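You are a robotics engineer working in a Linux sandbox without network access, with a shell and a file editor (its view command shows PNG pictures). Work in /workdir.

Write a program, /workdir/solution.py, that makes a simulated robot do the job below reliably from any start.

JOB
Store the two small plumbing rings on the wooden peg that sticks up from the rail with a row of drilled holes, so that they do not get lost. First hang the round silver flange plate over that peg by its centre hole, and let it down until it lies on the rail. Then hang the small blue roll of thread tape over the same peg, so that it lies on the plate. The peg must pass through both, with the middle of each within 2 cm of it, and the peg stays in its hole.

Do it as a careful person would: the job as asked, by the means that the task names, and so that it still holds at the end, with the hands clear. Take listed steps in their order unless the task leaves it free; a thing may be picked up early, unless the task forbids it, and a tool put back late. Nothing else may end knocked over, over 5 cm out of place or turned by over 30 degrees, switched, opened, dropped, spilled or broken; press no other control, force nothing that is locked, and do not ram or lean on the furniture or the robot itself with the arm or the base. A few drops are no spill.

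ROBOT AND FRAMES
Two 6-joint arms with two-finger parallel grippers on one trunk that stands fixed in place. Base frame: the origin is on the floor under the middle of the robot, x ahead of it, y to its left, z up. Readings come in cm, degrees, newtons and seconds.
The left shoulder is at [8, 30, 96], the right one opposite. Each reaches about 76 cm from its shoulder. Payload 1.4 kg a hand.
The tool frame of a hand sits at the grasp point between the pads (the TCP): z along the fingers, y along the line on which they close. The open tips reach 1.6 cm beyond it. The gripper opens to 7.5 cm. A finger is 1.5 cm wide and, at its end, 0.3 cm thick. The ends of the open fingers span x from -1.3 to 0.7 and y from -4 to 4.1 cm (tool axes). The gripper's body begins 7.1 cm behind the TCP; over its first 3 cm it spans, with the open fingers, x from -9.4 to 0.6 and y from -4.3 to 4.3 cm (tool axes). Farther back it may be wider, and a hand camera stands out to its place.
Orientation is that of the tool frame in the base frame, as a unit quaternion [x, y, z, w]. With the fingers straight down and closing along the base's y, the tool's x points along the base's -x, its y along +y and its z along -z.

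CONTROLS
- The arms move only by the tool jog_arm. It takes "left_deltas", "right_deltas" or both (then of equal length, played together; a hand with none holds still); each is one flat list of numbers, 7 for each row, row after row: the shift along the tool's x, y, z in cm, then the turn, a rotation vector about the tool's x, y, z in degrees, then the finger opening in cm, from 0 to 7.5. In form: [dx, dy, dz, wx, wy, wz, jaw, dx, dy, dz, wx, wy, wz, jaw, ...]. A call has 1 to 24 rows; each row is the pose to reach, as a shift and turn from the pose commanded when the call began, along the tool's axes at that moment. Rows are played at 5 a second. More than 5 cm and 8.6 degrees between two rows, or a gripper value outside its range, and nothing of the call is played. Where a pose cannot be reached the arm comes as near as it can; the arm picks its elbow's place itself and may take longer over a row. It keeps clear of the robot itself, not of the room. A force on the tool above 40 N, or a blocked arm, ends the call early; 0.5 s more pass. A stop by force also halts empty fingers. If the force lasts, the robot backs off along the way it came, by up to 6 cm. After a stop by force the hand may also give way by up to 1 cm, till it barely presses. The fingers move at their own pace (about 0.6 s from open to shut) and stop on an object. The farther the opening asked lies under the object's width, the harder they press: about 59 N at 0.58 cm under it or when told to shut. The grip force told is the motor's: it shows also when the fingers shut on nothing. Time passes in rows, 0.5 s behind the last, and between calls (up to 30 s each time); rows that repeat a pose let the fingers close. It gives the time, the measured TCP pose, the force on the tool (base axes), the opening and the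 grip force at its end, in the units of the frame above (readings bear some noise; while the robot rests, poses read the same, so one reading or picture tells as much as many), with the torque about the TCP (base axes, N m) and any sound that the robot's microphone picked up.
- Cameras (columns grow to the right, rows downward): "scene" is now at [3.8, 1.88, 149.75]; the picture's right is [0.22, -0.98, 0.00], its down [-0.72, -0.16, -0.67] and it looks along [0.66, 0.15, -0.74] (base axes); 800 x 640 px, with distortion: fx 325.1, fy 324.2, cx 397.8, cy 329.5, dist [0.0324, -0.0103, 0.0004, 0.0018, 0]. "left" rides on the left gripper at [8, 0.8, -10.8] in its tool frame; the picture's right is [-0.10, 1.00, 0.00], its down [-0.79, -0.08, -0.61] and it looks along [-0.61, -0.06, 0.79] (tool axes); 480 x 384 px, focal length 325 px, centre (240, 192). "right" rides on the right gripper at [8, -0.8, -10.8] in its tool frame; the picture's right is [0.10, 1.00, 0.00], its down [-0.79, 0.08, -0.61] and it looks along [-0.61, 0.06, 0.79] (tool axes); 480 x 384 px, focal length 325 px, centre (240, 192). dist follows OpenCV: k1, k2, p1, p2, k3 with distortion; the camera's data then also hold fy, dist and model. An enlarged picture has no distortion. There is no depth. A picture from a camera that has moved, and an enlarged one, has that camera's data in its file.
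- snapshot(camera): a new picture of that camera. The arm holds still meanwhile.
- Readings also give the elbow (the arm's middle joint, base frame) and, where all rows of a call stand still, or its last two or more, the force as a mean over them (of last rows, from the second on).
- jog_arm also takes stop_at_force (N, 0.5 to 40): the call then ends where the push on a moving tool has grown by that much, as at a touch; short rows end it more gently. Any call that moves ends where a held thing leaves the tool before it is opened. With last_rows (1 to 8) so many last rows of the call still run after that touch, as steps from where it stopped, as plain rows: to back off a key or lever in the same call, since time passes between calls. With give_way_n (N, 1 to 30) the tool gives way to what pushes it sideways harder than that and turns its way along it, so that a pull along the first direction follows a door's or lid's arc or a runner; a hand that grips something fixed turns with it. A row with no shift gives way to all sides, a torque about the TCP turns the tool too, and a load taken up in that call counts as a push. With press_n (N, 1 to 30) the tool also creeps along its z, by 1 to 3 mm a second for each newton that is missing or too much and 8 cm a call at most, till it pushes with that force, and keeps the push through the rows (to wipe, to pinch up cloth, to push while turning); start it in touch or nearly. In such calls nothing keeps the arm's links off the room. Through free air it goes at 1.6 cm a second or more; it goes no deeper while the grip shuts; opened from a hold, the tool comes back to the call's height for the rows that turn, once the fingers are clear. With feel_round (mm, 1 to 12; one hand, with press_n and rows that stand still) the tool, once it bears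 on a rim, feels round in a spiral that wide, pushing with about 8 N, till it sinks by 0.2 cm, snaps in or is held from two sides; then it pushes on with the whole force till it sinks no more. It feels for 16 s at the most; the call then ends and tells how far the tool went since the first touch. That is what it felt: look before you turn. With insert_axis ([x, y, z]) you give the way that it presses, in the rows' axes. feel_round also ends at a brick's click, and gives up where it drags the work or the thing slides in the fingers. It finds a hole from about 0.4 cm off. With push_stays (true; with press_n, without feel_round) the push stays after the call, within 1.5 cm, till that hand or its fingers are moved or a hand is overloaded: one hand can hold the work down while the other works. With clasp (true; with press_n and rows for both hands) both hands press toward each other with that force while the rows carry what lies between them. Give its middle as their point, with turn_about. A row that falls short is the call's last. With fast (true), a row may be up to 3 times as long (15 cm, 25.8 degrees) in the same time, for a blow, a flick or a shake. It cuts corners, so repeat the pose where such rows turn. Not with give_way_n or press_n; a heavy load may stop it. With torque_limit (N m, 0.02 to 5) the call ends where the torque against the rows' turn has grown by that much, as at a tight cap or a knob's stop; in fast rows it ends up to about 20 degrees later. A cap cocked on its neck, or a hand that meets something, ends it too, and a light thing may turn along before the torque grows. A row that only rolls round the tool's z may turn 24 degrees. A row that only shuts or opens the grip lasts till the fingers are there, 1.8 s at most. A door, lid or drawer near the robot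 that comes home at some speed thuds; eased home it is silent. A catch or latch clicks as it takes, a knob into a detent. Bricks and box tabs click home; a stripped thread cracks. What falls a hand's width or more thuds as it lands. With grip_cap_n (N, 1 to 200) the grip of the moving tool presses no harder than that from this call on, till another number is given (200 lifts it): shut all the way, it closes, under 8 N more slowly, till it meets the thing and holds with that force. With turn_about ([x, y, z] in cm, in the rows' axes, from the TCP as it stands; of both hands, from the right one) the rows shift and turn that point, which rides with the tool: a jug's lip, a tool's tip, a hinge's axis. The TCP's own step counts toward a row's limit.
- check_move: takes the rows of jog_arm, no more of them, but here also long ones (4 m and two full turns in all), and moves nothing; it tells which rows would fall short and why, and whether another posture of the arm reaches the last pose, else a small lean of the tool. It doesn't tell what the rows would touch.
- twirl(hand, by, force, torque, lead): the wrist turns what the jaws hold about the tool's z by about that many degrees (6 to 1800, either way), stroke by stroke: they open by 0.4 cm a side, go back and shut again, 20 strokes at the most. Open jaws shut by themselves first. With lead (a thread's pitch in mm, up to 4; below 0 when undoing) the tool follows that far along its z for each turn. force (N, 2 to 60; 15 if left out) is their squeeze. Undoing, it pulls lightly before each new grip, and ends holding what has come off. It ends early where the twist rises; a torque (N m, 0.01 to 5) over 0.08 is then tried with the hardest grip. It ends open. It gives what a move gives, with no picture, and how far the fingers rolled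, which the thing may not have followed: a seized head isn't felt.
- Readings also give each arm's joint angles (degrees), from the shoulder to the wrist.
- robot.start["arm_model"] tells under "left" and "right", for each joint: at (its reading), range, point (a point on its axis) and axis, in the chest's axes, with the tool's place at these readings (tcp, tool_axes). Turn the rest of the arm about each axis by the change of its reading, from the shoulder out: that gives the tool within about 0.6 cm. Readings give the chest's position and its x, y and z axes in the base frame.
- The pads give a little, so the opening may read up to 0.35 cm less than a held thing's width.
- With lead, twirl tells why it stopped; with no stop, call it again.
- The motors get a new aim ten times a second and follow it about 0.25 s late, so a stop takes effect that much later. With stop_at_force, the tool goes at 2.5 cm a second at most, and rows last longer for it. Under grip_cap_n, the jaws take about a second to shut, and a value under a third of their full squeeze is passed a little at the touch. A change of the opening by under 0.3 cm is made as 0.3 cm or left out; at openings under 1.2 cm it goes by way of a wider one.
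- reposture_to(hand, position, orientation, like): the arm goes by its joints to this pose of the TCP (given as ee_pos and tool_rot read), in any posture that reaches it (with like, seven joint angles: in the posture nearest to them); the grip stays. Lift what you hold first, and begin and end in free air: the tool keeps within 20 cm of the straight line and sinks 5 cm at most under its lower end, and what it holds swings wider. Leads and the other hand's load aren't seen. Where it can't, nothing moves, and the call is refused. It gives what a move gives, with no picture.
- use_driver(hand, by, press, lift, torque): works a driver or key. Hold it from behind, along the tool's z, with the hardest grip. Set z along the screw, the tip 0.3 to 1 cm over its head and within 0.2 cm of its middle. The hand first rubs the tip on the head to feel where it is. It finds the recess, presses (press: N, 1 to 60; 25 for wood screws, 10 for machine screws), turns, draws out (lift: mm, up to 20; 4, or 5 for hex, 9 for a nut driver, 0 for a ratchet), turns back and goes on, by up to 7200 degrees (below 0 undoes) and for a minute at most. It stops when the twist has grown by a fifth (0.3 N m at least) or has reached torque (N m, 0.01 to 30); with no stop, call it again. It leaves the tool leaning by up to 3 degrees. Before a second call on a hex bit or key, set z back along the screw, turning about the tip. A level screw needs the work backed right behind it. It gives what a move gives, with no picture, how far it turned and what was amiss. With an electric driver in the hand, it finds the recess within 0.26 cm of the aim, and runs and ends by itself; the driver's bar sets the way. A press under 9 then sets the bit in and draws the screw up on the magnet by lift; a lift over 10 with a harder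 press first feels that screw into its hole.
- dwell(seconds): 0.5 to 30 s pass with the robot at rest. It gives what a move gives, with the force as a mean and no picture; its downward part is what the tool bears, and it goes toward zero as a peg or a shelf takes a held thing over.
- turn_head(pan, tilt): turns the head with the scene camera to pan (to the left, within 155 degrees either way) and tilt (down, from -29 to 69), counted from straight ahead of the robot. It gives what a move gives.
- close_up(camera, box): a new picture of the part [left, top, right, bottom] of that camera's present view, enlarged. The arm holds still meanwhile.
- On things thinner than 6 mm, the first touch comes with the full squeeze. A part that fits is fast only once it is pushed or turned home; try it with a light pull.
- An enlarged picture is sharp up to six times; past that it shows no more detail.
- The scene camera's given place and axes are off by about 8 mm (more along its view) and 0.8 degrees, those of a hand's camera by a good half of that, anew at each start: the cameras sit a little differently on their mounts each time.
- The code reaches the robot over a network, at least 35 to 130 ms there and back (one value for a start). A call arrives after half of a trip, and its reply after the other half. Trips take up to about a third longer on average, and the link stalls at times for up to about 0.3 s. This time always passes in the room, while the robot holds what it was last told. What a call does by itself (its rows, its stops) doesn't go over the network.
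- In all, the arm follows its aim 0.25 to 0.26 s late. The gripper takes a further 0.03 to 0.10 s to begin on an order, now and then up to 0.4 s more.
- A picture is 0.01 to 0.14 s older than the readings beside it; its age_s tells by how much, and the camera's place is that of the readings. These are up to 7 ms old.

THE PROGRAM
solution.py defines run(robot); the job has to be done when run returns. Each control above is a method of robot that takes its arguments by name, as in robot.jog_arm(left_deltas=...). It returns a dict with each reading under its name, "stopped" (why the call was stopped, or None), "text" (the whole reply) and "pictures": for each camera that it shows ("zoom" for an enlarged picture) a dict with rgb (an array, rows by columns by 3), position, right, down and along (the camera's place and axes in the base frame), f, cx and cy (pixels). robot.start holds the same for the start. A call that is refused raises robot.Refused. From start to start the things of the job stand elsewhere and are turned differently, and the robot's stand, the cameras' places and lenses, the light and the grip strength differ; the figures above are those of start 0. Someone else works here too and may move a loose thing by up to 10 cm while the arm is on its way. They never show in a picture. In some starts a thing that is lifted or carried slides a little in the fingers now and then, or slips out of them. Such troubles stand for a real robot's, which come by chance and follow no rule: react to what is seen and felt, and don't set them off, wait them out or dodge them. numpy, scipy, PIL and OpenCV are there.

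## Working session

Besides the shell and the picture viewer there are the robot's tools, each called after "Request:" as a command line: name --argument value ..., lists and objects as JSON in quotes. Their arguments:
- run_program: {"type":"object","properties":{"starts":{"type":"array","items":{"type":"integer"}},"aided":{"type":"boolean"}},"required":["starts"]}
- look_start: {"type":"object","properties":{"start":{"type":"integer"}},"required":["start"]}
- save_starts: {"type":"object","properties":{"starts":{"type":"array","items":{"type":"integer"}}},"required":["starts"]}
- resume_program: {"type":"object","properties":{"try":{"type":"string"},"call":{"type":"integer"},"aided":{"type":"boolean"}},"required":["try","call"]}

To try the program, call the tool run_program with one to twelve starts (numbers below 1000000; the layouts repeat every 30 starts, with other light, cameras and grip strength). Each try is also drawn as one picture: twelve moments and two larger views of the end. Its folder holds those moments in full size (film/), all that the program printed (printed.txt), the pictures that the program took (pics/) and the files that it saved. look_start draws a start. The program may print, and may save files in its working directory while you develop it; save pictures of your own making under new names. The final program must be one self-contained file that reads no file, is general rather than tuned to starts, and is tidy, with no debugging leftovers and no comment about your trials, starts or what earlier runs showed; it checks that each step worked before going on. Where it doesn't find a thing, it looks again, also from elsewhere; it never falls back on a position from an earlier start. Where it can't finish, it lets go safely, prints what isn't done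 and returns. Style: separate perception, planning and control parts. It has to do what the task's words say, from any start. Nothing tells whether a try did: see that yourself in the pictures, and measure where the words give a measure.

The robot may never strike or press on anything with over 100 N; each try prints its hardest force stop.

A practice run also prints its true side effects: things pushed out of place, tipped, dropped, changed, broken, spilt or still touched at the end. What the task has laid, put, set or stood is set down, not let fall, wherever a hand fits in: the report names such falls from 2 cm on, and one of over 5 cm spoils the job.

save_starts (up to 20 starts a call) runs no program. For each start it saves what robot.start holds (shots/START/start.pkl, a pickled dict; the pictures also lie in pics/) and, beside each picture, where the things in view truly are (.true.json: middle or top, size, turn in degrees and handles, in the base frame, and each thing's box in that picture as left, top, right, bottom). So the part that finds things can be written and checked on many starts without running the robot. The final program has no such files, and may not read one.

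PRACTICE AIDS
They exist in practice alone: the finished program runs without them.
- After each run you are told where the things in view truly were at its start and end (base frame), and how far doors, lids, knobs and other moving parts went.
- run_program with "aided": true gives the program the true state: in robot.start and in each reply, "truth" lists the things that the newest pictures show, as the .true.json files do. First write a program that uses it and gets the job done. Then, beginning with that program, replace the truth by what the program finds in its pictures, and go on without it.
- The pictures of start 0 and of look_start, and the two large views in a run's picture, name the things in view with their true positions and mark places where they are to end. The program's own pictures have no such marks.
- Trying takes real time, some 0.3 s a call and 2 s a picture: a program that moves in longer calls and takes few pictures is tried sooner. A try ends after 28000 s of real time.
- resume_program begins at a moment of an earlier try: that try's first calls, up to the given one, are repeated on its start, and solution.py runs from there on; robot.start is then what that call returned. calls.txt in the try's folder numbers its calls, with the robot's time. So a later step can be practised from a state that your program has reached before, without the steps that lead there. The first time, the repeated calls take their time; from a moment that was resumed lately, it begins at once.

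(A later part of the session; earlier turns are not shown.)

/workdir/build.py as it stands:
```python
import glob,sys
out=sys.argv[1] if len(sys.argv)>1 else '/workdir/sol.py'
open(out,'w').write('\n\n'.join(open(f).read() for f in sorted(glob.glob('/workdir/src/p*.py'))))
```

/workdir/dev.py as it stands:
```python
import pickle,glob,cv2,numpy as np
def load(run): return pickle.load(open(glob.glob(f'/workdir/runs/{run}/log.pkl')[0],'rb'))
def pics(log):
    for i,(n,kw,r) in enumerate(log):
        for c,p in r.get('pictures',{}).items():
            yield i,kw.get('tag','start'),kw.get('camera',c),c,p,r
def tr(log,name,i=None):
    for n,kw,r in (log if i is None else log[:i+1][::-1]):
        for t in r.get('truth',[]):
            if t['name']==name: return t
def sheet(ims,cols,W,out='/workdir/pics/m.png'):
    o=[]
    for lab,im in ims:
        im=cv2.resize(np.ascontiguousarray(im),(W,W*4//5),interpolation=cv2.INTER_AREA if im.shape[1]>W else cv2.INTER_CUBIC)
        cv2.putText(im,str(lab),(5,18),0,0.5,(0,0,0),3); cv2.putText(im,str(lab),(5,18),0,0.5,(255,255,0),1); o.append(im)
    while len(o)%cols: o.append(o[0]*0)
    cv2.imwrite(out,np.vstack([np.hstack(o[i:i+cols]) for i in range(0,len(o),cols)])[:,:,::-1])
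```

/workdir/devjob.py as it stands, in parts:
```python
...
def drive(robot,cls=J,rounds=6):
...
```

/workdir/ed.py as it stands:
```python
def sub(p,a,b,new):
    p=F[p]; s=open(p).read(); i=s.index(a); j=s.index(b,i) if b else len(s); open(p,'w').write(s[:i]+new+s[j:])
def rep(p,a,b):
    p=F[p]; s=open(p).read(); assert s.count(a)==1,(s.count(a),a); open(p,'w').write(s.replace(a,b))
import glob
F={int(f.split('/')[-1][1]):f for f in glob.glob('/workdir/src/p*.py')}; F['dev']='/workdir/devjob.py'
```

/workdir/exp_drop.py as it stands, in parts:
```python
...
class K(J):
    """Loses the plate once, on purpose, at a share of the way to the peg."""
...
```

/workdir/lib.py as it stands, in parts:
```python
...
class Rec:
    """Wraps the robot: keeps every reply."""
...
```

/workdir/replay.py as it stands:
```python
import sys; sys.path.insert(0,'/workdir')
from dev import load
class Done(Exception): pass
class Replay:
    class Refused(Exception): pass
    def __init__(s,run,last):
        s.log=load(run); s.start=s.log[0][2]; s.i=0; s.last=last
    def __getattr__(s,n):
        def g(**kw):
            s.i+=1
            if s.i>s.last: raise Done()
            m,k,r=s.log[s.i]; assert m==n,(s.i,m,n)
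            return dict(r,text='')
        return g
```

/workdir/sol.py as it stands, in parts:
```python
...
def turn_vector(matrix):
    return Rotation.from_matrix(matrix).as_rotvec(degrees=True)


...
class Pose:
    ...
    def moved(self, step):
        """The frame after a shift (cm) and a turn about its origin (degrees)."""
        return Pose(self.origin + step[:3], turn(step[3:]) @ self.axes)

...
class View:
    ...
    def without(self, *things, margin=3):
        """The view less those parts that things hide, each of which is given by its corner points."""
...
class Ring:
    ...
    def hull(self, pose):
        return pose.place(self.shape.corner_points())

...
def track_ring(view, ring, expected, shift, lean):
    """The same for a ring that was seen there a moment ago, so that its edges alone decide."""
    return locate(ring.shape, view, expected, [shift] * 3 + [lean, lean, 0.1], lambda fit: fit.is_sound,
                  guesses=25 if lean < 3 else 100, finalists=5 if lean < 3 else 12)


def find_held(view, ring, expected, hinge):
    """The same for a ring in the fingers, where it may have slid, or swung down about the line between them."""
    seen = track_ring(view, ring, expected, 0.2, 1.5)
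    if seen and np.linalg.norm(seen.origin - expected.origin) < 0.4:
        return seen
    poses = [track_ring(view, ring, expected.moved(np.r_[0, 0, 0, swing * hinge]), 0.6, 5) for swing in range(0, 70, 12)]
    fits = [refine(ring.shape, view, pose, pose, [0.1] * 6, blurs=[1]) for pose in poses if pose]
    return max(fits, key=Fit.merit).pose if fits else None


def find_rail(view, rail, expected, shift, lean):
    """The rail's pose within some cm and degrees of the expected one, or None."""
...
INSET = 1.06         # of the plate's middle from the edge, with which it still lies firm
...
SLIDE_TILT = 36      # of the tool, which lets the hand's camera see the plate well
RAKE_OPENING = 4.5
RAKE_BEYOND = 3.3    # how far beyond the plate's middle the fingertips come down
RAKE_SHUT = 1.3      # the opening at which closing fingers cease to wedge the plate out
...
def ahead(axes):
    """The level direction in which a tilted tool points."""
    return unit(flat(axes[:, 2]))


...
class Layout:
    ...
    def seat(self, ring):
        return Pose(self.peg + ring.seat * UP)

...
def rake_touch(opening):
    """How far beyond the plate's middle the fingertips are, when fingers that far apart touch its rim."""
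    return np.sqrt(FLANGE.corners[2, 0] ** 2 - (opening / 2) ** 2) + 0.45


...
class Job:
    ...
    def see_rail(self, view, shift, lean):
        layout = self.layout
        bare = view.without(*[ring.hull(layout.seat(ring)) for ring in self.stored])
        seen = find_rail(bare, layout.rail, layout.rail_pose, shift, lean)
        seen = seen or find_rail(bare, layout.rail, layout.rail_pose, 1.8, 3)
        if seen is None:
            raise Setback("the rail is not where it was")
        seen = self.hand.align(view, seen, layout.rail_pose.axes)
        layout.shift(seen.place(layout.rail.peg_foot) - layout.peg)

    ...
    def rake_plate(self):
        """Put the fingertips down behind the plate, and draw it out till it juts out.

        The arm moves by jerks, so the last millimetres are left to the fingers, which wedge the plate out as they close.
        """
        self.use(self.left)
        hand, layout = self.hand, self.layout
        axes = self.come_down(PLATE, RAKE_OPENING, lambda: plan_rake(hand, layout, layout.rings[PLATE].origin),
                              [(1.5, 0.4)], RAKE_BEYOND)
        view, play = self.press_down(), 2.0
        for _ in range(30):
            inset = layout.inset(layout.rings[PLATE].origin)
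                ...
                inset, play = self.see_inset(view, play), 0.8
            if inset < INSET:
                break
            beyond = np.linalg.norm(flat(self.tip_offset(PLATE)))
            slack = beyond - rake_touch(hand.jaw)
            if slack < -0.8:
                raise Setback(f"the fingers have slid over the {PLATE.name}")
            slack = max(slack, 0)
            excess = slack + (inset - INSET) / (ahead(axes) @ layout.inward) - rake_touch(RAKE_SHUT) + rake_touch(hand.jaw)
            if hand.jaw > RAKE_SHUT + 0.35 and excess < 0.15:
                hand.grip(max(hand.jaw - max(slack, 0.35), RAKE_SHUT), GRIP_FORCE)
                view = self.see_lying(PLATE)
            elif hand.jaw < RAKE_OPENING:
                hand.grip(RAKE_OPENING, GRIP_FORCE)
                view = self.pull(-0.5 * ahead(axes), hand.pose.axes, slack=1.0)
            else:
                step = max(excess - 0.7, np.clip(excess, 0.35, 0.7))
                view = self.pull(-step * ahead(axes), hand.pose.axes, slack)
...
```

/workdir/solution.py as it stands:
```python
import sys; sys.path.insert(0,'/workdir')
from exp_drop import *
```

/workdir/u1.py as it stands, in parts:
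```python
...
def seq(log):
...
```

```bash
cd /workdir && python - <<'E'
import sys; sys.path.insert(0,'.')
from dev import *
log=load('055_start3')
sheet([(i,log[i][2]['pictures']['left']['rgb']) for i in (8,165,173,208)],2,480)
E
cat src/p3_fit.py
```

```text
# --------------------------------------------------------------------------
# Perception: finding a shape in a picture by its edges
# --------------------------------------------------------------------------

class View:
    """An undistorted picture and the pose of its camera (x right, y down, z ahead)."""

    WEAK_EDGE = 0.02

    def __init__(self, picture, camera):
        self.rgb, self.camera = picture["rgb"], camera
        self.focal = picture["f"]
        self.centre = np.array([picture["cx"], picture["cy"]], float) - 0.5
        self.size = np.array(self.rgb.shape[1::-1])
        self.free = np.ones(self.rgb.shape[:2], np.uint8)
        self.gradient = self._gradient(self.rgb.astype(np.float32), 1.0)
        self.log_grey = np.log(cv2.GaussianBlur(self.rgb.astype(np.float32).mean(axis=2), (0, 0), 0.8) + 15)

    @staticmethod
    def _gradient(image, blur):
        image = cv2.GaussianBlur(image, (0, 0), blur)
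        level = cv2.GaussianBlur(image.mean(axis=2), (0, 0), 3 * blur)[..., None] + 40
        return [cv2.Sobel(image, cv2.CV_32F, *order, scale=1 / 8) / level for order in ((1, 0), (0, 1))]

    def project(self, points):
        local = self.camera.local(points)
        return self.centre + self.focal * local[..., :2] / np.maximum(local[..., 2:], 0.1)

    def ray(self, pixels):
        """Directions through pixels, scaled to a depth of one."""
        flat = (np.asarray(pixels) - self.centre) / self.focal
        return np.concatenate([flat, np.ones_like(flat[..., :1])], axis=-1) @ self.camera.axes.T

    def depth(self, points):
        return self.camera.local(points)[..., 2]

    def from_above(self, middle, half_size, pixels_per_cm):
        """The picture as the same camera would take it looking straight down, round a point."""
        camera = Pose(self.camera.origin, [[0, -1, 0], [-1, 0, 0], [0, 0, -1]])
        offset, size = camera.local(middle), (2 * pixels_per_cm * np.array(half_size[::-1])).astype(int)
        cx, cy = size / 2 - pixels_per_cm * offset[:2]
        picture = {"rgb": np.zeros((size[1], size[0], 3), np.uint8), "f": pixels_per_cm * offset[2], "cx": cx, "cy": cy}
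        cells = np.dstack(np.meshgrid(np.arange(size[0]), np.arange(size[1])))
        source = self.project(camera.origin + 100 * View(picture, camera).ray(cells)).astype(np.float32)
        picture["rgb"] = cv2.remap(self.rgb, source, None, cv2.INTER_LINEAR, borderMode=cv2.BORDER_REPLICATE)
        view = View(picture, camera)
        view.free = cv2.remap(self.free, source, None, cv2.INTER_NEAREST)
        return view

    def colours(self, points):
        columns, rows = np.clip(self.project(points), 0, self.size - 1).round().astype(int).T
        return self.rgb[rows, columns].astype(float)

    def brightness(self, pixels):
        """The logarithm of the picture's brightness, between its pixels too."""
        return cv2.remap(self.log_grey, pixels.astype(np.float32), None, cv2.INTER_LINEAR)

    def without(self, *things, margin=3):
        """The view less those parts that things hide, each of which is given by its corner points."""
        view = copy.copy(self)
        view.free = self.free.copy()
        for points in things:
            hull = cv2.convexHull(np.clip(self.project(points), -5000, 5000).round().astype(np.int32))
            cv2.fillConvexPoly(view.free, hull, 0)
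            cv2.polylines(view.free, [hull], True, 0, 2 * margin)
        return view

    def steepness(self, pose):
        """The sine of the angle under which the camera looks down on a frame's x-y plane."""
        return unit(pose.local(self.camera.origin))[2]

    def shows(self, pixels):
        inside = np.all((pixels >= 2) & (pixels <= self.size - 3), axis=-1)
        cells = np.clip(pixels, 0, self.size - 1).round().astype(int)
        return inside & (self.free[cells[..., 1], cells[..., 0]] > 0)

    def trace(self, shape, pose):
        """The shape's edge points, with their pixels and their normals in the picture."""
        parts = shape.edges(pose.local(self.camera.origin))
        points, tangents, shown = (np.concatenate(column) for column in zip(*parts))
        points, tangents = pose.place(points[shown]), tangents[shown] @ pose.axes.T
        pixels = self.project(points)
        normals = unit(self.project(points + 0.01 * tangents) - pixels)[:, ::-1] * [1, -1]
        return points, pixels, normals

    def edges_across(self, pixels, normals, reach):
        """Offsets and strengths (0 to 1) of the edges that lie across each normal."""
        steps = np.arange(-reach - 1, reach + 2, dtype=float)
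        grid = (pixels[:, None] + steps[:, None] * normals[:, None]).astype(np.float32)
        gx, gy = (cv2.remap(g, grid, None, cv2.INTER_LINEAR) for g in self.gradient)
        nx, ny = normals[:, 0, None, None], normals[:, 1, None, None]
        across = np.linalg.norm(gx * nx + gy * ny, axis=2)
        along = np.linalg.norm(gy * nx - gx * ny, axis=2)[:, 1:-1]
        before, here, after = across[:, :-2], across[:, 1:-1], across[:, 2:]
        peak = (here >= before) & (here > after)
        offsets = steps[1:-1] + peak * 0.5 * (after - before) / np.maximum(2 * here - before - after, 1e-9)
        strength = np.maximum(here - along, 0) ** 2 * peak
        return offsets, strength / (strength + self.WEAK_EDGE ** 2)

    def direction_field(self, shrink):
        """A small picture of the edges, as doubled-angle vectors of saturated length."""
        small = cv2.resize(self.rgb.astype(np.float32), None, fx=1 / shrink, fy=1 / shrink,
                           interpolation=cv2.INTER_AREA)
        gx, gy = self._gradient(small, 0.7)
        field = np.dstack([np.sum(gx * gx - gy * gy, axis=2), np.sum(2 * gx * gy, axis=2)])
        field /= np.linalg.norm(field, axis=2, keepdims=True) + (3 * self.WEAK_EDGE) ** 2
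        field *= cv2.resize(self.free, field.shape[1::-1], interpolation=cv2.INTER_NEAREST)[..., None]
        return cv2.GaussianBlur(field, (0, 0), 0.7)


class Fit:
    """A pose of a shape, and the share of its edges that the pictures bear out."""

    def __init__(self, pose, support, points):
        self.pose, self.support, self.points = pose, support, points

    @property
    def is_sound(self):
        return self.support > 0.5 and self.points > 50

    def merit(self):
        return self.support * self.points / (self.points + 40)


def refine(shape, view, pose, expected, spread, blurs=(3, 2, 1.5, 1, 1)):
    """Pull a pose onto the picture's edges; `spread` is how far it may lie from `expected`."""
    stiffness = np.diag(1.0 / np.asarray(spread, float) ** 2)
    for blur in blurs:
        points, pixels, normals = view.trace(shape, pose)
        seen = view.shows(pixels) & (view.depth(points) > 3)
        if seen.sum() < 12:
            return Fit(pose, 0.0, 0)
        points, pixels, normals = points[seen], pixels[seen], normals[seen]
        pull = np.column_stack([normals * view.focal, -np.sum(normals * (pixels - view.centre), axis=1)])
        pull = (pull / view.depth(points)[:, None]) @ view.camera.axes.T
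        slopes = np.hstack([pull, np.radians(np.cross(points - pose.origin, pull))])
        offsets, strengths = view.edges_across(pixels, normals, int(3 * blur) + 1)
        step, away = np.zeros(6), expected.step_to(pose)
        for _ in range(5):
            match = strengths * np.exp(-0.5 * ((offsets - (slopes @ step)[:, None]) / blur) ** 2)
            mass = match.sum(axis=1)
            target = np.sum(match * offsets, axis=1) / (mass + 1e-9)
            weighted = slopes.T * (mass / (mass + 0.3) / (2 * blur) ** 2)
            step = np.linalg.solve(weighted @ slopes + stiffness, weighted @ target - stiffness @ away)
        pose = pose.moved(step)
    return Fit(pose, match.max(axis=1).mean(), len(points))


def sweep(shape, view, guesses, reach, shrink):
    """Slide each guess across the picture by up to `reach` cm; give the placings, best first."""
    field = view.direction_field(shrink)
    placings = []
    for guess in guesses:
        _, pixels, normals = view.trace(shape, guess)
        depth, anchor = view.depth(guess.origin), view.project(guess.origin)
        span = int(np.ceil(reach * view.focal / depth / shrink))
        cells = ((pixels + 0.5) / shrink - 0.5).round().astype(int)
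        useful = np.all((cells > -span) & (cells < view.size / shrink + span), axis=1)
        if useful.sum() < 12:
            continue
        cells, normals = cells[useful], normals[useful]
        doubled = np.column_stack([normals[:, 0] ** 2 - normals[:, 1] ** 2, 2 * normals.prod(axis=1)])
        low, high = cells.min(axis=0), cells.max(axis=0) + 1
        stencil = np.zeros((*(high - low)[::-1], 2), np.float32)
        rarity = 1.3 - doubled @ doubled.mean(axis=0)
        stencil[cells[:, 1] - low[1], cells[:, 0] - low[0]] = doubled * rarity[:, None]
        window = cv2.warpAffine(field, np.float32([[1, 0, span - low[0]], [0, 1, span - low[1]]]),
                                tuple(int(n) for n in high - low + 2 * span), flags=cv2.INTER_NEAREST)
        scores = cv2.matchTemplate(window, stencil, cv2.TM_CCORR) / np.linalg.norm(stencil, axis=2).sum()
        for _ in range(2):
            _, score, _, best = cv2.minMaxLoc(scores)
            cv2.circle(scores, best, 4, -1, -1)
            pixel = anchor + (np.array(best) - span) * shrink
            placings.append((score, Pose(view.camera.origin + depth * view.ray(pixel), guess.axes)))
    return [pose for _, pose in sorted(placings, key=lambda placing: -placing[0])]


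def distinct(view, poses, apart, count):
    """The first poses of a list, but no more than three on the same spot of the picture."""
    chosen, pixels = [], []
    for pose in poses:
        pixel = view.project(pose.origin)
        if sum(np.linalg.norm(other - pixel) < apart for other in pixels) < 3:
            chosen.append(pose)
            pixels.append(pixel)
            if len(chosen) == count:
                break
    return chosen


def locate(shape, view, expected, spread, is_good, grain=0.14, guesses=100, finalists=10):
    """The pose of the best good fit within about twice `spread` (3 shifts, 3 turns) of the expected; or None."""
    spread = np.asarray(spread, float)
    sight = unit(expected.origin - view.camera.origin)
    samples = 4 * qmc.Halton(4, scramble=False).random(guesses + 1)[1:] - 2
    poses = [expected.moved(np.r_[sight * np.linalg.norm(sight * spread[:3]) * sample[0], sample[1:] * spread[3:]])
             for sample in samples]
    shrink = max(1, round(grain * view.focal / max(view.depth(expected.origin), 5)))
    starts = distinct(view, sweep(shape, view, poses, 2.2 * spread[:3].max(), shrink), 3 * shrink, finalists)
    blurs = np.geomspace(max(shrink, 2), 1, 7)

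    def best_of(fits):
        return max(fits, key=lambda fit: (is_good(fit), fit.merit()))

    best = best_of([refine(shape, view, start, expected, spread, blurs) for start in [expected] + starts])
    best = best_of([best] + [refine(shape, view, best.pose, expected, spread, blurs[skip:]) for skip in (0, 3)])
    return best.pose if is_good(best) else None
```

View /workdir/pics/m.png

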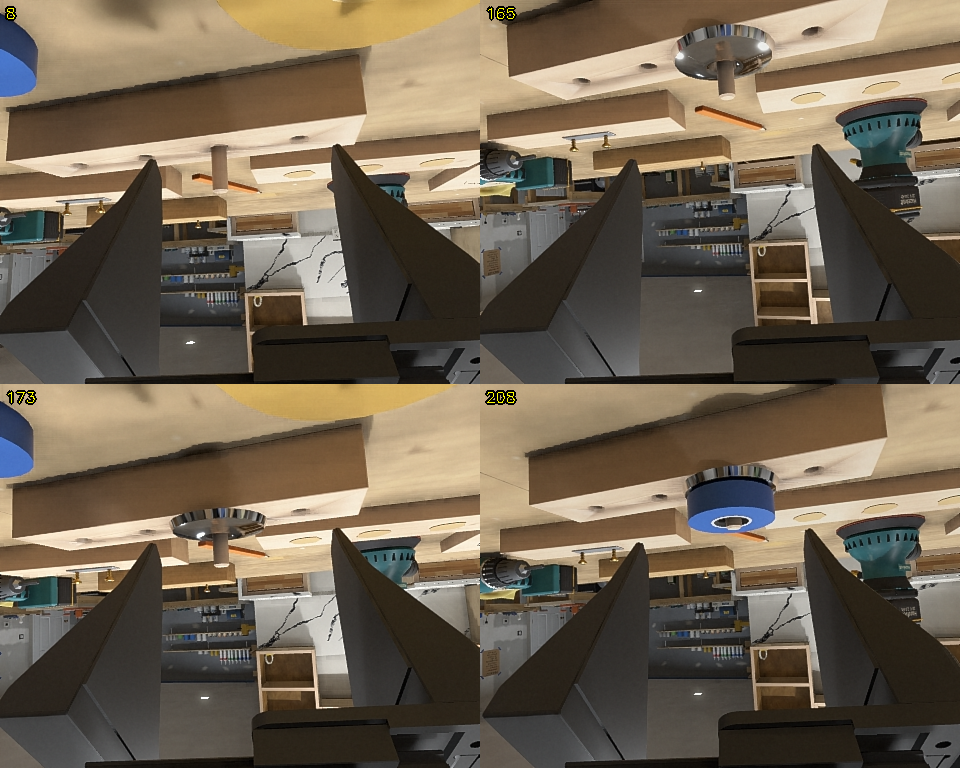

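```bash
mkdir -p /tmp/w && cd /tmp/w && cat > /workdir/u7.py <<'E'
import sys; sys.path.insert(0,'/workdir')
from replay import *
import exp_drop, devjob, sol
from sol import *
np.set_printoptions(precision=2,suppress=True)
class Z(exp_drop.K):
    def see_rail(s,view,shift,lean):
        L=s.layout; i=s.R.robot.i if hasattr(s.R,'robot') else None
        if i and i>=150:
            bare=view.without(*[r.hull(L.seat(r)) for r in s.stored])
            o=[]
            for sh,le in ((shift,lean),(1.8,3),(2,4.5),(2.5,6)):
                p=find_rail(bare,L.rail,L.rail_pose,sh,le)
                o.append(p and (p.origin-L.rail_pose.origin,turn_vector(p.axes@L.rail_pose.axes.T)))
            print(i,'skew',turn_vector(s.hand.skew),*o)
        return Job.see_rail(s,view,shift,lean)
R=Replay('055_start3',175)
exp_drop.K.shares=[1.88]
import lib
lib.Rec.save=lambda s:None
try: devjob.drive(R,Z,7)
except Done: pass
E
sed -n '/^class Rec/,$p' /workdir/lib.py | head -30; timeout 550 python /workdir/u7.py
```

```text
class Rec:
    """Wraps the robot: keeps every reply."""
    def __init__(s,robot):
        s._r=robot; s.start=robot.start; s.Refused=robot.Refused; s.log=[('start',{},s._strip(robot.start))]; s.tag=''
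    def _strip(s,r):
        d={k:v for k,v in r.items() if k not in('text',)}
        if 'truth' in d: d['truth']=[t for t in d['truth'] if t['name'] in NAMES]
        return d
    def __getattr__(s,n):
        f=getattr(s._r,n)
        def g(**kw):
            r=f(**kw); s.log.append((n,dict(kw,tag=s.tag),s._strip(r))); return r
        return g
    def save(s): pickle.dump(s.log,open('log.pkl','wb'))Traceback (most recent call last):
  File "/workdir/u7.py", line 21, in <module>
    try: devjob.drive(R,Z,7)
         ~~~~~~~~~~~~^^^^^^^
  File "/workdir/devjob.py", line 51, in drive
    try: j.work(); break
         ~~~~~~^^
  File "/workdir/sol.py", line 1568, in work
    self.survey()
    ~~~~~~~~~~~^^
  File "/workdir/devjob.py", line 12, in survey
    s.R.tag='survey'; Job.survey(s); L=s.layout; P('survey',[(p.origin.round(1),round(p.lean),round(float(L.inset(p.origin)),1)) for p in L.rings.values()],'FLIPPED' if PLATE.shape is not FLANGE else '',len(s.stored),s.tt())
                      ~~~~~~~~~~^^^
  File "/workdir/sol.py", line 1177, in survey
    self.inspect()
    ~~~~~~~~~~~~^^
  File "/workdir/devjob.py", line 44, in inspect
    s.R.tag='inspect'; Job.inspect(s,*a);
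                       ~~~~~~~~~~~^^^^^^
  File "/workdir/sol.py", line 1209, in inspect
    self.see_rail(view, 1.5, 2.5)
    ~~~~~~~~~~~~~^^^^^^^^^^^^^^^^
  File "/workdir/u7.py", line 8, in see_rail
    L=s.layout; i=s.R.robot.i if hasattr(s.R,'robot') else None
                  ^^^^^^^^^^^
AttributeError: 'function' object has no attribute 'i'
```

```bash
cd /tmp/w && sed -i "s/i=s.R.robot.i if hasattr(s.R,'robot') else None/i=s.R._r.i/" /workdir/u7.py && timeout 550 python /workdir/u7.py 2>&1 | tail -20
```

```text
151 skew [0.63 4.06 3.43] (array([ 0.31, -0.02,  0.23]), array([ 0.05, -0.31,  0.32])) (array([ 0.31, -0.02,  0.23]), array([ 0.05, -0.34,  0.35])) (array([ 0.31, -0.02,  0.23]), array([ 0.05, -0.34,  0.35])) (array([ 0.31, -0.02,  0.23]), array([ 0.05, -0.34,  0.35]))
153 skew [0.61 4.37 3.1 ] (array([-0.41,  0.18, -0.19]), array([0.27, 0.34, 0.26])) (array([-0.42,  0.18, -0.19]), array([0.26, 0.37, 0.24])) (array([-0.42,  0.18, -0.19]), array([0.26, 0.38, 0.23])) (array([-0.42,  0.18, -0.19]), array([0.25, 0.38, 0.22]))
155 skew [0.34 4.04 2.84] (array([ 0.48, -0.06,  0.29]), array([-0.16,  0.06, -0.17])) (array([ 0.49, -0.06,  0.29]), array([-0.14,  0.02, -0.11])) (array([ 0.49, -0.06,  0.29]), array([-0.14,  0.02, -0.11])) (array([ 0.49, -0.06,  0.29]), array([-0.14,  0.02, -0.11]))
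157 skew [0.49 3.97 3.01] None (array([-1.59,  0.26, -2.78]), array([ 0.38,  3.62, -0.18])) (array([-1.59,  0.26, -2.78]), array([ 0.38,  3.65, -0.17])) (array([-1.59,  0.26, -2.78]), array([ 0.37,  3.65, -0.17]))
159 skew [0.01 0.37 3.19] None (array([ 0.95, -0.17,  2.49]), array([-0.31, -3.58,  0.26])) (array([ 0.95, -0.17,  2.49]), array([-0.31, -3.6 ,  0.26])) (array([ 0.95, -0.17,  2.49]), array([-0.31, -3.61,  0.26]))
161 skew [0.42 3.94 2.93] (array([-0.19,  0.17,  0.  ]), array([-0.05, -0.17,  0.18])) (array([-0.2 ,  0.17,  0.  ]), array([-0.05, -0.18,  0.18])) (array([-0.2 ,  0.17,  0.  ]), array([-0.05, -0.18,  0.17])) (array([-0.2 ,  0.17,  0.  ]), array([-0.05, -0.18,  0.17]))
165 skew [0.48 4.11 2.75] None None (array([-2.33,  0.66, -4.1 ]), array([ 0.74,  5.12, -0.01])) (array([-2.33,  0.66, -4.1 ]), array([ 0.74,  5.14, -0.  ]))
173 skew [0.48 4.11 2.75] (array([-1.02, -1.21,  2.25]), array([ 0.25, -0.18, -0.09])) (array([-1.02, -1.21,  2.25]), array([ 0.25, -0.18, -0.09])) (array([-1.02, -1.21,  2.25]), array([ 0.25, -0.19, -0.09])) (array([-1.02, -1.21,  2.25]), array([ 0.25, -0.19, -0.09]))
```

```bash
cd /workdir && cat > u3.py <<'E'
from u1 import *
S=list(seq(pickle.load(open(f'runs/055_start3/log.pkl','rb'))))
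for i in range(148,176):
    n,kw,r,cmd,T=S[i]
    if n=='jog_arm': print(i+1,n,len(kw['left_deltas'])//7,r['left_ee_pos'],r['left_wrist_force'],r['left_ft_torque'],r['left_opening'],r['stopped'],cmd.origin,r['left_joint angles'])
E
python u3.py; python - <<'E'
import sys; sys.path.insert(0,'/workdir')
from dev import *
log=load('055_start3')
sheet([(i,log[i][2]['pictures']['left']['rgb']) for i in (153,155,157,159,161,165)],3,400)
E
```

```text
150 jog_arm 4 [68.37, 18.34, 98.23] [-13.4, 2.9, -3.6] [0.0, -0.11, 0.02] 5.91 None [68.88 18.01 97.7 ] [10.1, 58.7, 0.0, 27.0, 46.3, 87.5, -2.5]
152 jog_arm 5 [68.76, 18.48, 97.93] [11.2, -1.1, 3.0] [-0.06, 0.07, 0.01] 5.91 None [69.28 18.09 98.32] [10.0, 57.2, 0.0, 31.2, 42.5, 87.9, -2.4]
154 jog_arm 5 [68.55, 18.6, 100.38] [-10.2, 1.7, -1.9] [0.02, -0.08, 0.02] 5.91 None [69.09 18.15 99.16] [10.0, 58.0, 0.0, 24.5, 47.2, 88.2, -2.2]
156 jog_arm 5 [68.46, 18.63, 96.85] [15.7, -2.4, 2.8] [0.05, 0.15, 0.02] 5.91 None [69.02 18.23 98.12] [10.0, 56.8, 0.0, 33.6, 41.7, 88.1, -2.3]
158 jog_arm 6 [67.73, 18.6, 97.74] [0.4, 1.7, -0.7] [-0.02, -0.02, -0.03] 5.91 None [68.23 18.42 97.19] [10.1, 56.0, 0.0, 32.6, 44.5, 87.8, -2.5]
160 jog_arm 6 [68.68, 18.62, 96.52] [-4.9, 0.4, -1.8] [0.05, -0.04, 0.02] 5.88 None [68.91 18.46 95.97] [9.9, 55.1, 0.0, 38.4, 37.5, 87.8, -2.3]
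162 jog_arm 3 [68.68, 18.62, 96.54] [-5.8, 0.1, -1.7] [0.03, -0.1, 0.04] 7.5 None [68.91 18.46 95.97] [9.9, 55.1, 0.0, 38.4, 37.5, 87.8, -2.3]
163 jog_arm 9 [68.33, 18.7, 99.56] [-3.4, 0.6, -1.8] [-0.01, -0.02, 0.03] 7.5 None [68.93 18.38 99.48] [9.8, 56.7, 0.0, 28.4, 45.5, 87.7, -2.3]
164 jog_arm 6 [62.75, 19.74, 99.63] [11.8, -1.8, 2.7] [0.04, 0.13, 0.04] 7.5 None [ 63.25  19.55 100.52] [9.8, 35.4, 0.0, 65.6, 30.2, 87.7, -2.4]
166 jog_arm 3 [62.61, 19.77, 99.3] [10.7, -2.1, 2.8] [0.03, 0.13, 0.04] 7.5 None [ 63.25  19.55 100.52] [9.8, 35.3, 0.0, 66.2, 30.1, 87.7, -2.4]
167 jog_arm 12 [43.36, 30.25, 100.34] [3.7, -0.1, 1.1] [-0.02, 0.03, 0.04] 7.5 None [ 43.7   30.11 101.9 ] [-0.8, 5.5, 0.0, 95.4, 50.6, 88.1, -3.1]
172 jog_arm 13 [63.34, 21.15, 98.66] [1.9, -1.1, 1.5] [-0.05, 0.07, 0.04] 7.5 None [63.87 20.7  98.07] [8.3, 34.6, 0.0, 70.0, 24.8, 87.9, -2.0]
174 jog_arm 3 [63.26, 21.15, 98.22] [0.5, 0.0, 0.5] [0.0, 0.03, 0.02] 6.9 None [63.87 20.7  98.07] [8.3, 34.7, 0.0, 70.9, 24.0, 87.8, -2.3]
175 jog_arm 8 [58.08, 10.65, 96.9] [4.9, -0.7, 0.8] [-0.01, 0.08, -0.03] 6.9 None [58.36 10.5  97.14] [20.0, 27.7, 0.0, 86.1, 13.6, 88.2, -2.6]
```

View /workdir/pics/m.png

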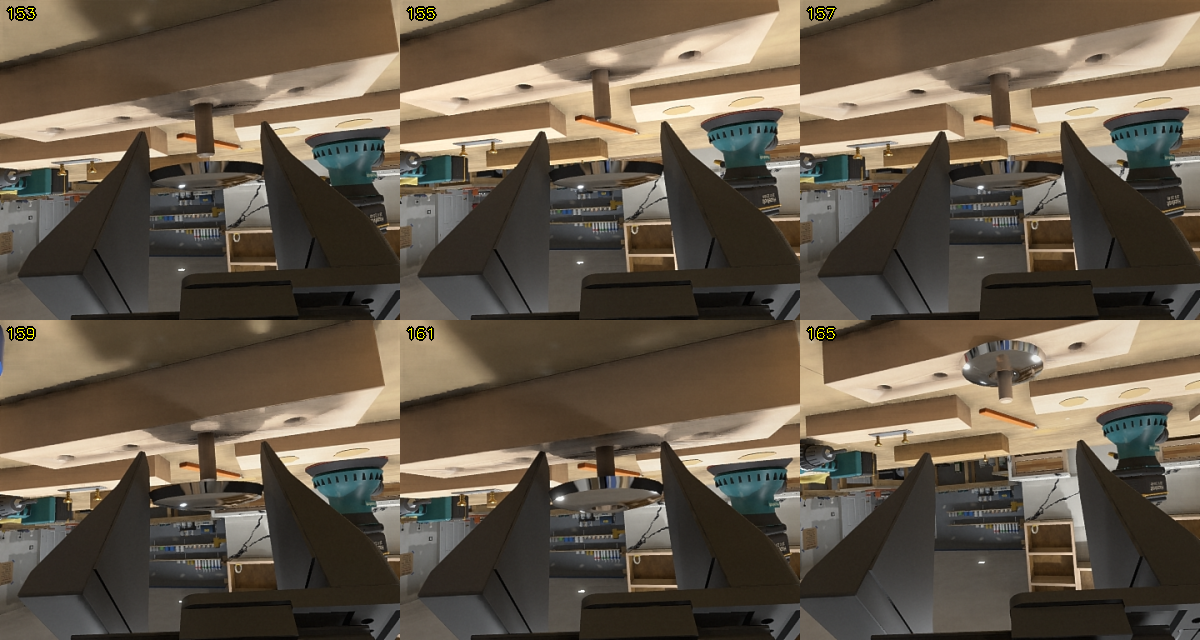

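```bash
cd /workdir && python - <<'E'
from ed import *
rep(7,"layout.rail_pose, 1.8, 3)","layout.rail_pose, 2.2, 4.5)")
E
cat src/p0*.py src/p1*.py src/p2*.py; python build.py; awk 'length>120{print FILENAME": "FNR": "length}' src/*.py; python -m pyflakes sol.py 2>&1 | head
```

```text
"""Hang the flange plate and then the roll of thread tape on the peg of the drilled rail.

Perception fits edge models of the rail, the rings and the fingers to the pictures. Planning picks hand
poses that are within reach and clear of the other things. Control steers by the hand's camera, checks each
step, and after a setback lets go safely and looks anew. Lengths are in cm, angles in degrees.
"""

import copy

import cv2
import numpy as np
from scipy.spatial import KDTree
from scipy.spatial.transform import Rotation
from scipy.stats import qmc
# --------------------------------------------------------------------------
# Geometry
# --------------------------------------------------------------------------

UP = np.array([0.0, 0.0, 1.0])


def unit(vectors):
    return vectors / np.maximum(np.linalg.norm(vectors, axis=-1, keepdims=True), 1e-9)


def turn(rotation_vector):
    """Rotation matrix of a rotation vector given in degrees."""
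    return Rotation.from_rotvec(rotation_vector, degrees=True).as_matrix()


def turn_vector(matrix):
    return Rotation.from_matrix(matrix).as_rotvec(degrees=True)


def turn_onto(source, target):
    """The smallest rotation that takes one unit vector onto another."""
    axis = np.cross(source, target)
    return turn(unit(axis) * np.degrees(np.arctan2(np.linalg.norm(axis), source @ target)))


class Pose:
    """A frame: its origin, and its axes as the columns of a matrix."""

    def __init__(self, origin, axes=None):
        self.origin = np.array(origin, float)
        self.axes = np.eye(3) if axes is None else np.array(axes, float)

    def __matmul__(self, other):
        return Pose(self.place(other.origin), self.axes @ other.axes)

    def place(self, points):
        return np.asarray(points) @ self.axes.T + self.origin

    def local(self, points):
        return (np.asarray(points) - self.origin) @ self.axes

    def inverse(self):
        return Pose(self.local(np.zeros(3)), self.axes.T)

    def shifted(self, shift):
        return Pose(self.origin + shift, self.axes)

    def moved(self, step):
        """The frame after a shift (cm) and a turn about its origin (degrees)."""
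        return Pose(self.origin + step[:3], turn(step[3:]) @ self.axes)

    def step_to(self, other):
        return np.r_[other.origin - self.origin, turn_vector(other.axes @ self.axes.T)]

    @property
    def lean(self):
        """Angle between the frame's z axis and the vertical."""
        return np.degrees(np.arccos(np.clip(self.axes[2, 2], -1, 1)))


def subdivide(start, poses, shift, angle):
    """A way from `start` through poses, in steps of at most that many cm and degrees."""
    way = []
    for last, pose in zip([start, *poses], poses):
        step = last.step_to(pose)
        count = int(np.ceil(max(np.linalg.norm(step[:3]) / shift, np.linalg.norm(step[3:]) / angle, 1)))
        way += [last.moved(step * (k + 1) / count) for k in range(count)]
    return way
# --------------------------------------------------------------------------
# Perception: shapes, each of which tells the edges that it shows to an eye
# --------------------------------------------------------------------------

def line_edge(start, end, spacing):
    start, end = np.array(start, float), np.array(end, float)
    count = max(2, round(np.linalg.norm(end - start) / spacing))
    shares = (np.arange(count)[:, None] + 0.5) / count
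    return start + shares * (end - start), np.tile(unit(end - start), (count, 1))


def circle_edge(centre, radius, count):
    angles = np.arange(count) * 2 * np.pi / count
    outward = np.column_stack([np.cos(angles), np.sin(angles), np.zeros(count)])
    return np.asarray(centre) + radius * outward, np.cross(UP, outward)


class Turned:
    """A convex body of revolution, given by (radius, height, sharp) corners from the bottom up."""

    def __init__(self, corners, spacing):
        self.corners = np.array([corner[:2] for corner in corners], float)
        self.sharp = [corner[2] for corner in corners]
        self.spacing = spacing
        self.radius, self.height = self.corners.max(axis=0)
        self.normals = unit(np.diff(self.corners, axis=0)[:, ::-1] * [1, -1])

    def edges(self, eye):
        return self._circles(eye) + self._flanks(eye)

    def _circles(self, eye):
        found = []
        for index, (radius, height) in enumerate(self.corners):
            count = max(20, round(2 * np.pi * radius / self.spacing))
            points, tangents = circle_edge(height * UP, radius, count)
            sight = unit(eye - points)
            sight = np.column_stack([np.sum(sight * np.cross(tangents, UP), axis=1), sight[:, 2]])
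            facing = sight @ self.normals[max(index - 1, 0):index + 1].T > 0
            shown = facing.any(axis=1) & (self.sharp[index] | ~facing.all(axis=1))
            found.append((points, tangents, shown))
        return found

    def _flanks(self, eye):
        found = []
        for low, high, normal in zip(self.corners, self.corners[1:], self.normals):
            if normal[0] < 0.05:
                continue
            cosine = (normal @ low - normal[1] * eye[2]) / (normal[0] * np.hypot(*eye[:2]) + 1e-9)
            for side in (-1, 1):
                angle = np.arctan2(eye[1], eye[0]) + side * np.arccos(np.clip(cosine, -1, 1))
                ends = [(r * np.cos(angle), r * np.sin(angle), z) for r, z in (low, high)]
                points, tangents = line_edge(*ends, self.spacing / 2)
                found.append((points, tangents, np.full(len(points), abs(cosine) < 1)))
        return found

    def corner_points(self):
        return np.vstack([circle_edge(z * UP, r, 16)[0] for r, z in self.corners])


class Dish(Turned):
    """The same as a thin shell that is open upward, so that its sharp circles show all round."""

    def edges(self, eye):
        return [(points, tangents, np.full(len(points), sharp))
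                for (points, tangents, _), sharp in zip(self._circles(eye), self.sharp)]


class Rail:
    """The drilled rail, about the middle of its top, with its length along y."""

    HALF_WIDTH, HALF_LENGTH, HEIGHT = 2.52, 10.98, 3.33
    HOLES, HOLE_RADIUS = (-7.5, -2.5, 2.5, 7.5), 0.52

    def __init__(self, peg_hole=None):
        self.peg_hole = peg_hole
        self.low = np.array([-self.HALF_WIDTH, -self.HALF_LENGTH, -self.HEIGHT])
        self.high = np.array([self.HALF_WIDTH, self.HALF_LENGTH, 0.0])

    @property
    def peg_foot(self):
        return np.array([0.0, self.peg_hole, 0.0])

    def edges(self, eye):
        found = []
        for axis in range(3):
            others = [k for k in range(3) if k != axis]
            for sides in ((0, 0), (0, 1), (1, 0), (1, 1)):
                start, end, shown = self.low.copy(), self.high.copy(), False
                for k, side in zip(others, sides):
                    start[k] = end[k] = (self.low, self.high)[side][k]
                    shown |= eye[k] > self.high[k] if side else eye[k] < self.low[k]
                points, tangents = line_edge(start, end, 0.4 if axis == 1 else 0.25)
                found.append((points, tangents, np.full(len(points), shown)))
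        for hole in self.HOLES:
            points, tangents = circle_edge([0, hole, 0], self.HOLE_RADIUS, 24)
            found.append((points, tangents, np.full(len(points), hole != self.peg_hole)))
        if self.peg_hole is not None:
            found += [(points + self.peg_foot, *rest) for points, *rest in PEG.edges(eye - self.peg_foot)]
        return found

    def corner_points(self):
        return np.array(np.meshgrid(*zip(self.low, self.high))).reshape(3, -1).T


class Fingers:
    """The outline that the two fingers show to the hand's camera, in the tool's frame."""

    OUTLINE = np.array([(0.59, 2.06, -4.32), (0.60, 0.73, -1.17), (0.65, 0.22, 1.48), (0.50, 0.01, 1.60),
                        (-0.51, 0.00, 1.58), (-1.78, 0.00, 0.19), (-4.48, 0.17, -2.87)])

    def __init__(self, opening):
        self.outlines = [(self.OUTLINE + [0, opening / 2, 0]) * [1, side, 1] for side in (-1, 1)]

    def edges(self, eye):
        lines = [line_edge(a, b, 0.15) for outline in self.outlines for a, b in zip(outline, outline[1:])]
        return [(points, tangents, np.ones(len(points), bool)) for points, tangents in lines]


FLANGE = Turned([(0.86, 0, True), (3.05, 0, True), (2.865, 0.51, True), (2.04, 0.735, False),
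                 (1.19, 0.855, False), (0.86, 0.83, True)], 0.2)
UPTURNED_FLANGE = Dish([(1.19, 0, False), (2.865, 0.345, True), (3.05, 0.855, True), (0.86, 0.855, True)], 0.2)
TAPE = Turned([(1.08, 0, True), (1.23, 0, True), (2.69, 0, True), (2.69, 1.5, True),
               (1.23, 1.5, True), (1.08, 1.5, True)], 0.2)
PEG = Turned([(0.48, 0, True), (0.48, 2.7, True), (0.395, 2.82, True), (0, 2.82, False)], 0.2)
src/p4_find.py: 76: 121
src/p7_job.py: 247: 121
src/p7_job.py: 265: 123
python3.13: No module named pyflakes
```

```bash
cd /workdir && python - <<'E'
from ed import *
rep(4,'''    poses = [track_ring(view, ring, expected.moved(np.r_[0, 0, 0, swing * hinge]), 0.6, 5) for swing in range(0, 70, 12)]
''','''    swung = [expected.moved(np.r_[0, 0, 0, swing * hinge]) for swing in range(0, 70, 12)]
    poses = [track_ring(view, ring, guess, 0.6, 5) for guess in swung]
''')
rep(7,'''The arm moves by jerks, so the last millimetres are left to the fingers, which wedge the plate out as they close.''',
'''The arm moves by jerks, so the last millimetres are left to the fingers, which wedge it out as they close.''')
rep(7,'''            excess = slack + (inset - INSET) / (ahead(axes) @ layout.inward) - rake_touch(RAKE_SHUT) + rake_touch(hand.jaw)
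''','''            by_fingers = rake_touch(RAKE_SHUT) - rake_touch(hand.jaw)
            excess = slack + (inset - INSET) / (ahead(axes) @ layout.inward) - by_fingers
''')
rep(5,'''RAKE_OPENING = 4.5
''','''RAKE_OPENING = 4.5   # of the fingers, with which they centre the plate between them
''')
E
python build.py; python build.py /workdir/solution.py; awk 'length>120{print FILENAME": "FNR": "length}' solution.py; wc solution.py; cat build.py; python -c "import solution"; cp solution.py cand_v2a.py
```

```text
 1596  8623 74704 solution.py
import glob,sys
out=sys.argv[1] if len(sys.argv)>1 else '/workdir/sol.py'
open(out,'w').write('\n\n'.join(open(f).read() for f in sorted(glob.glob('/workdir/src/p*.py'))))
```

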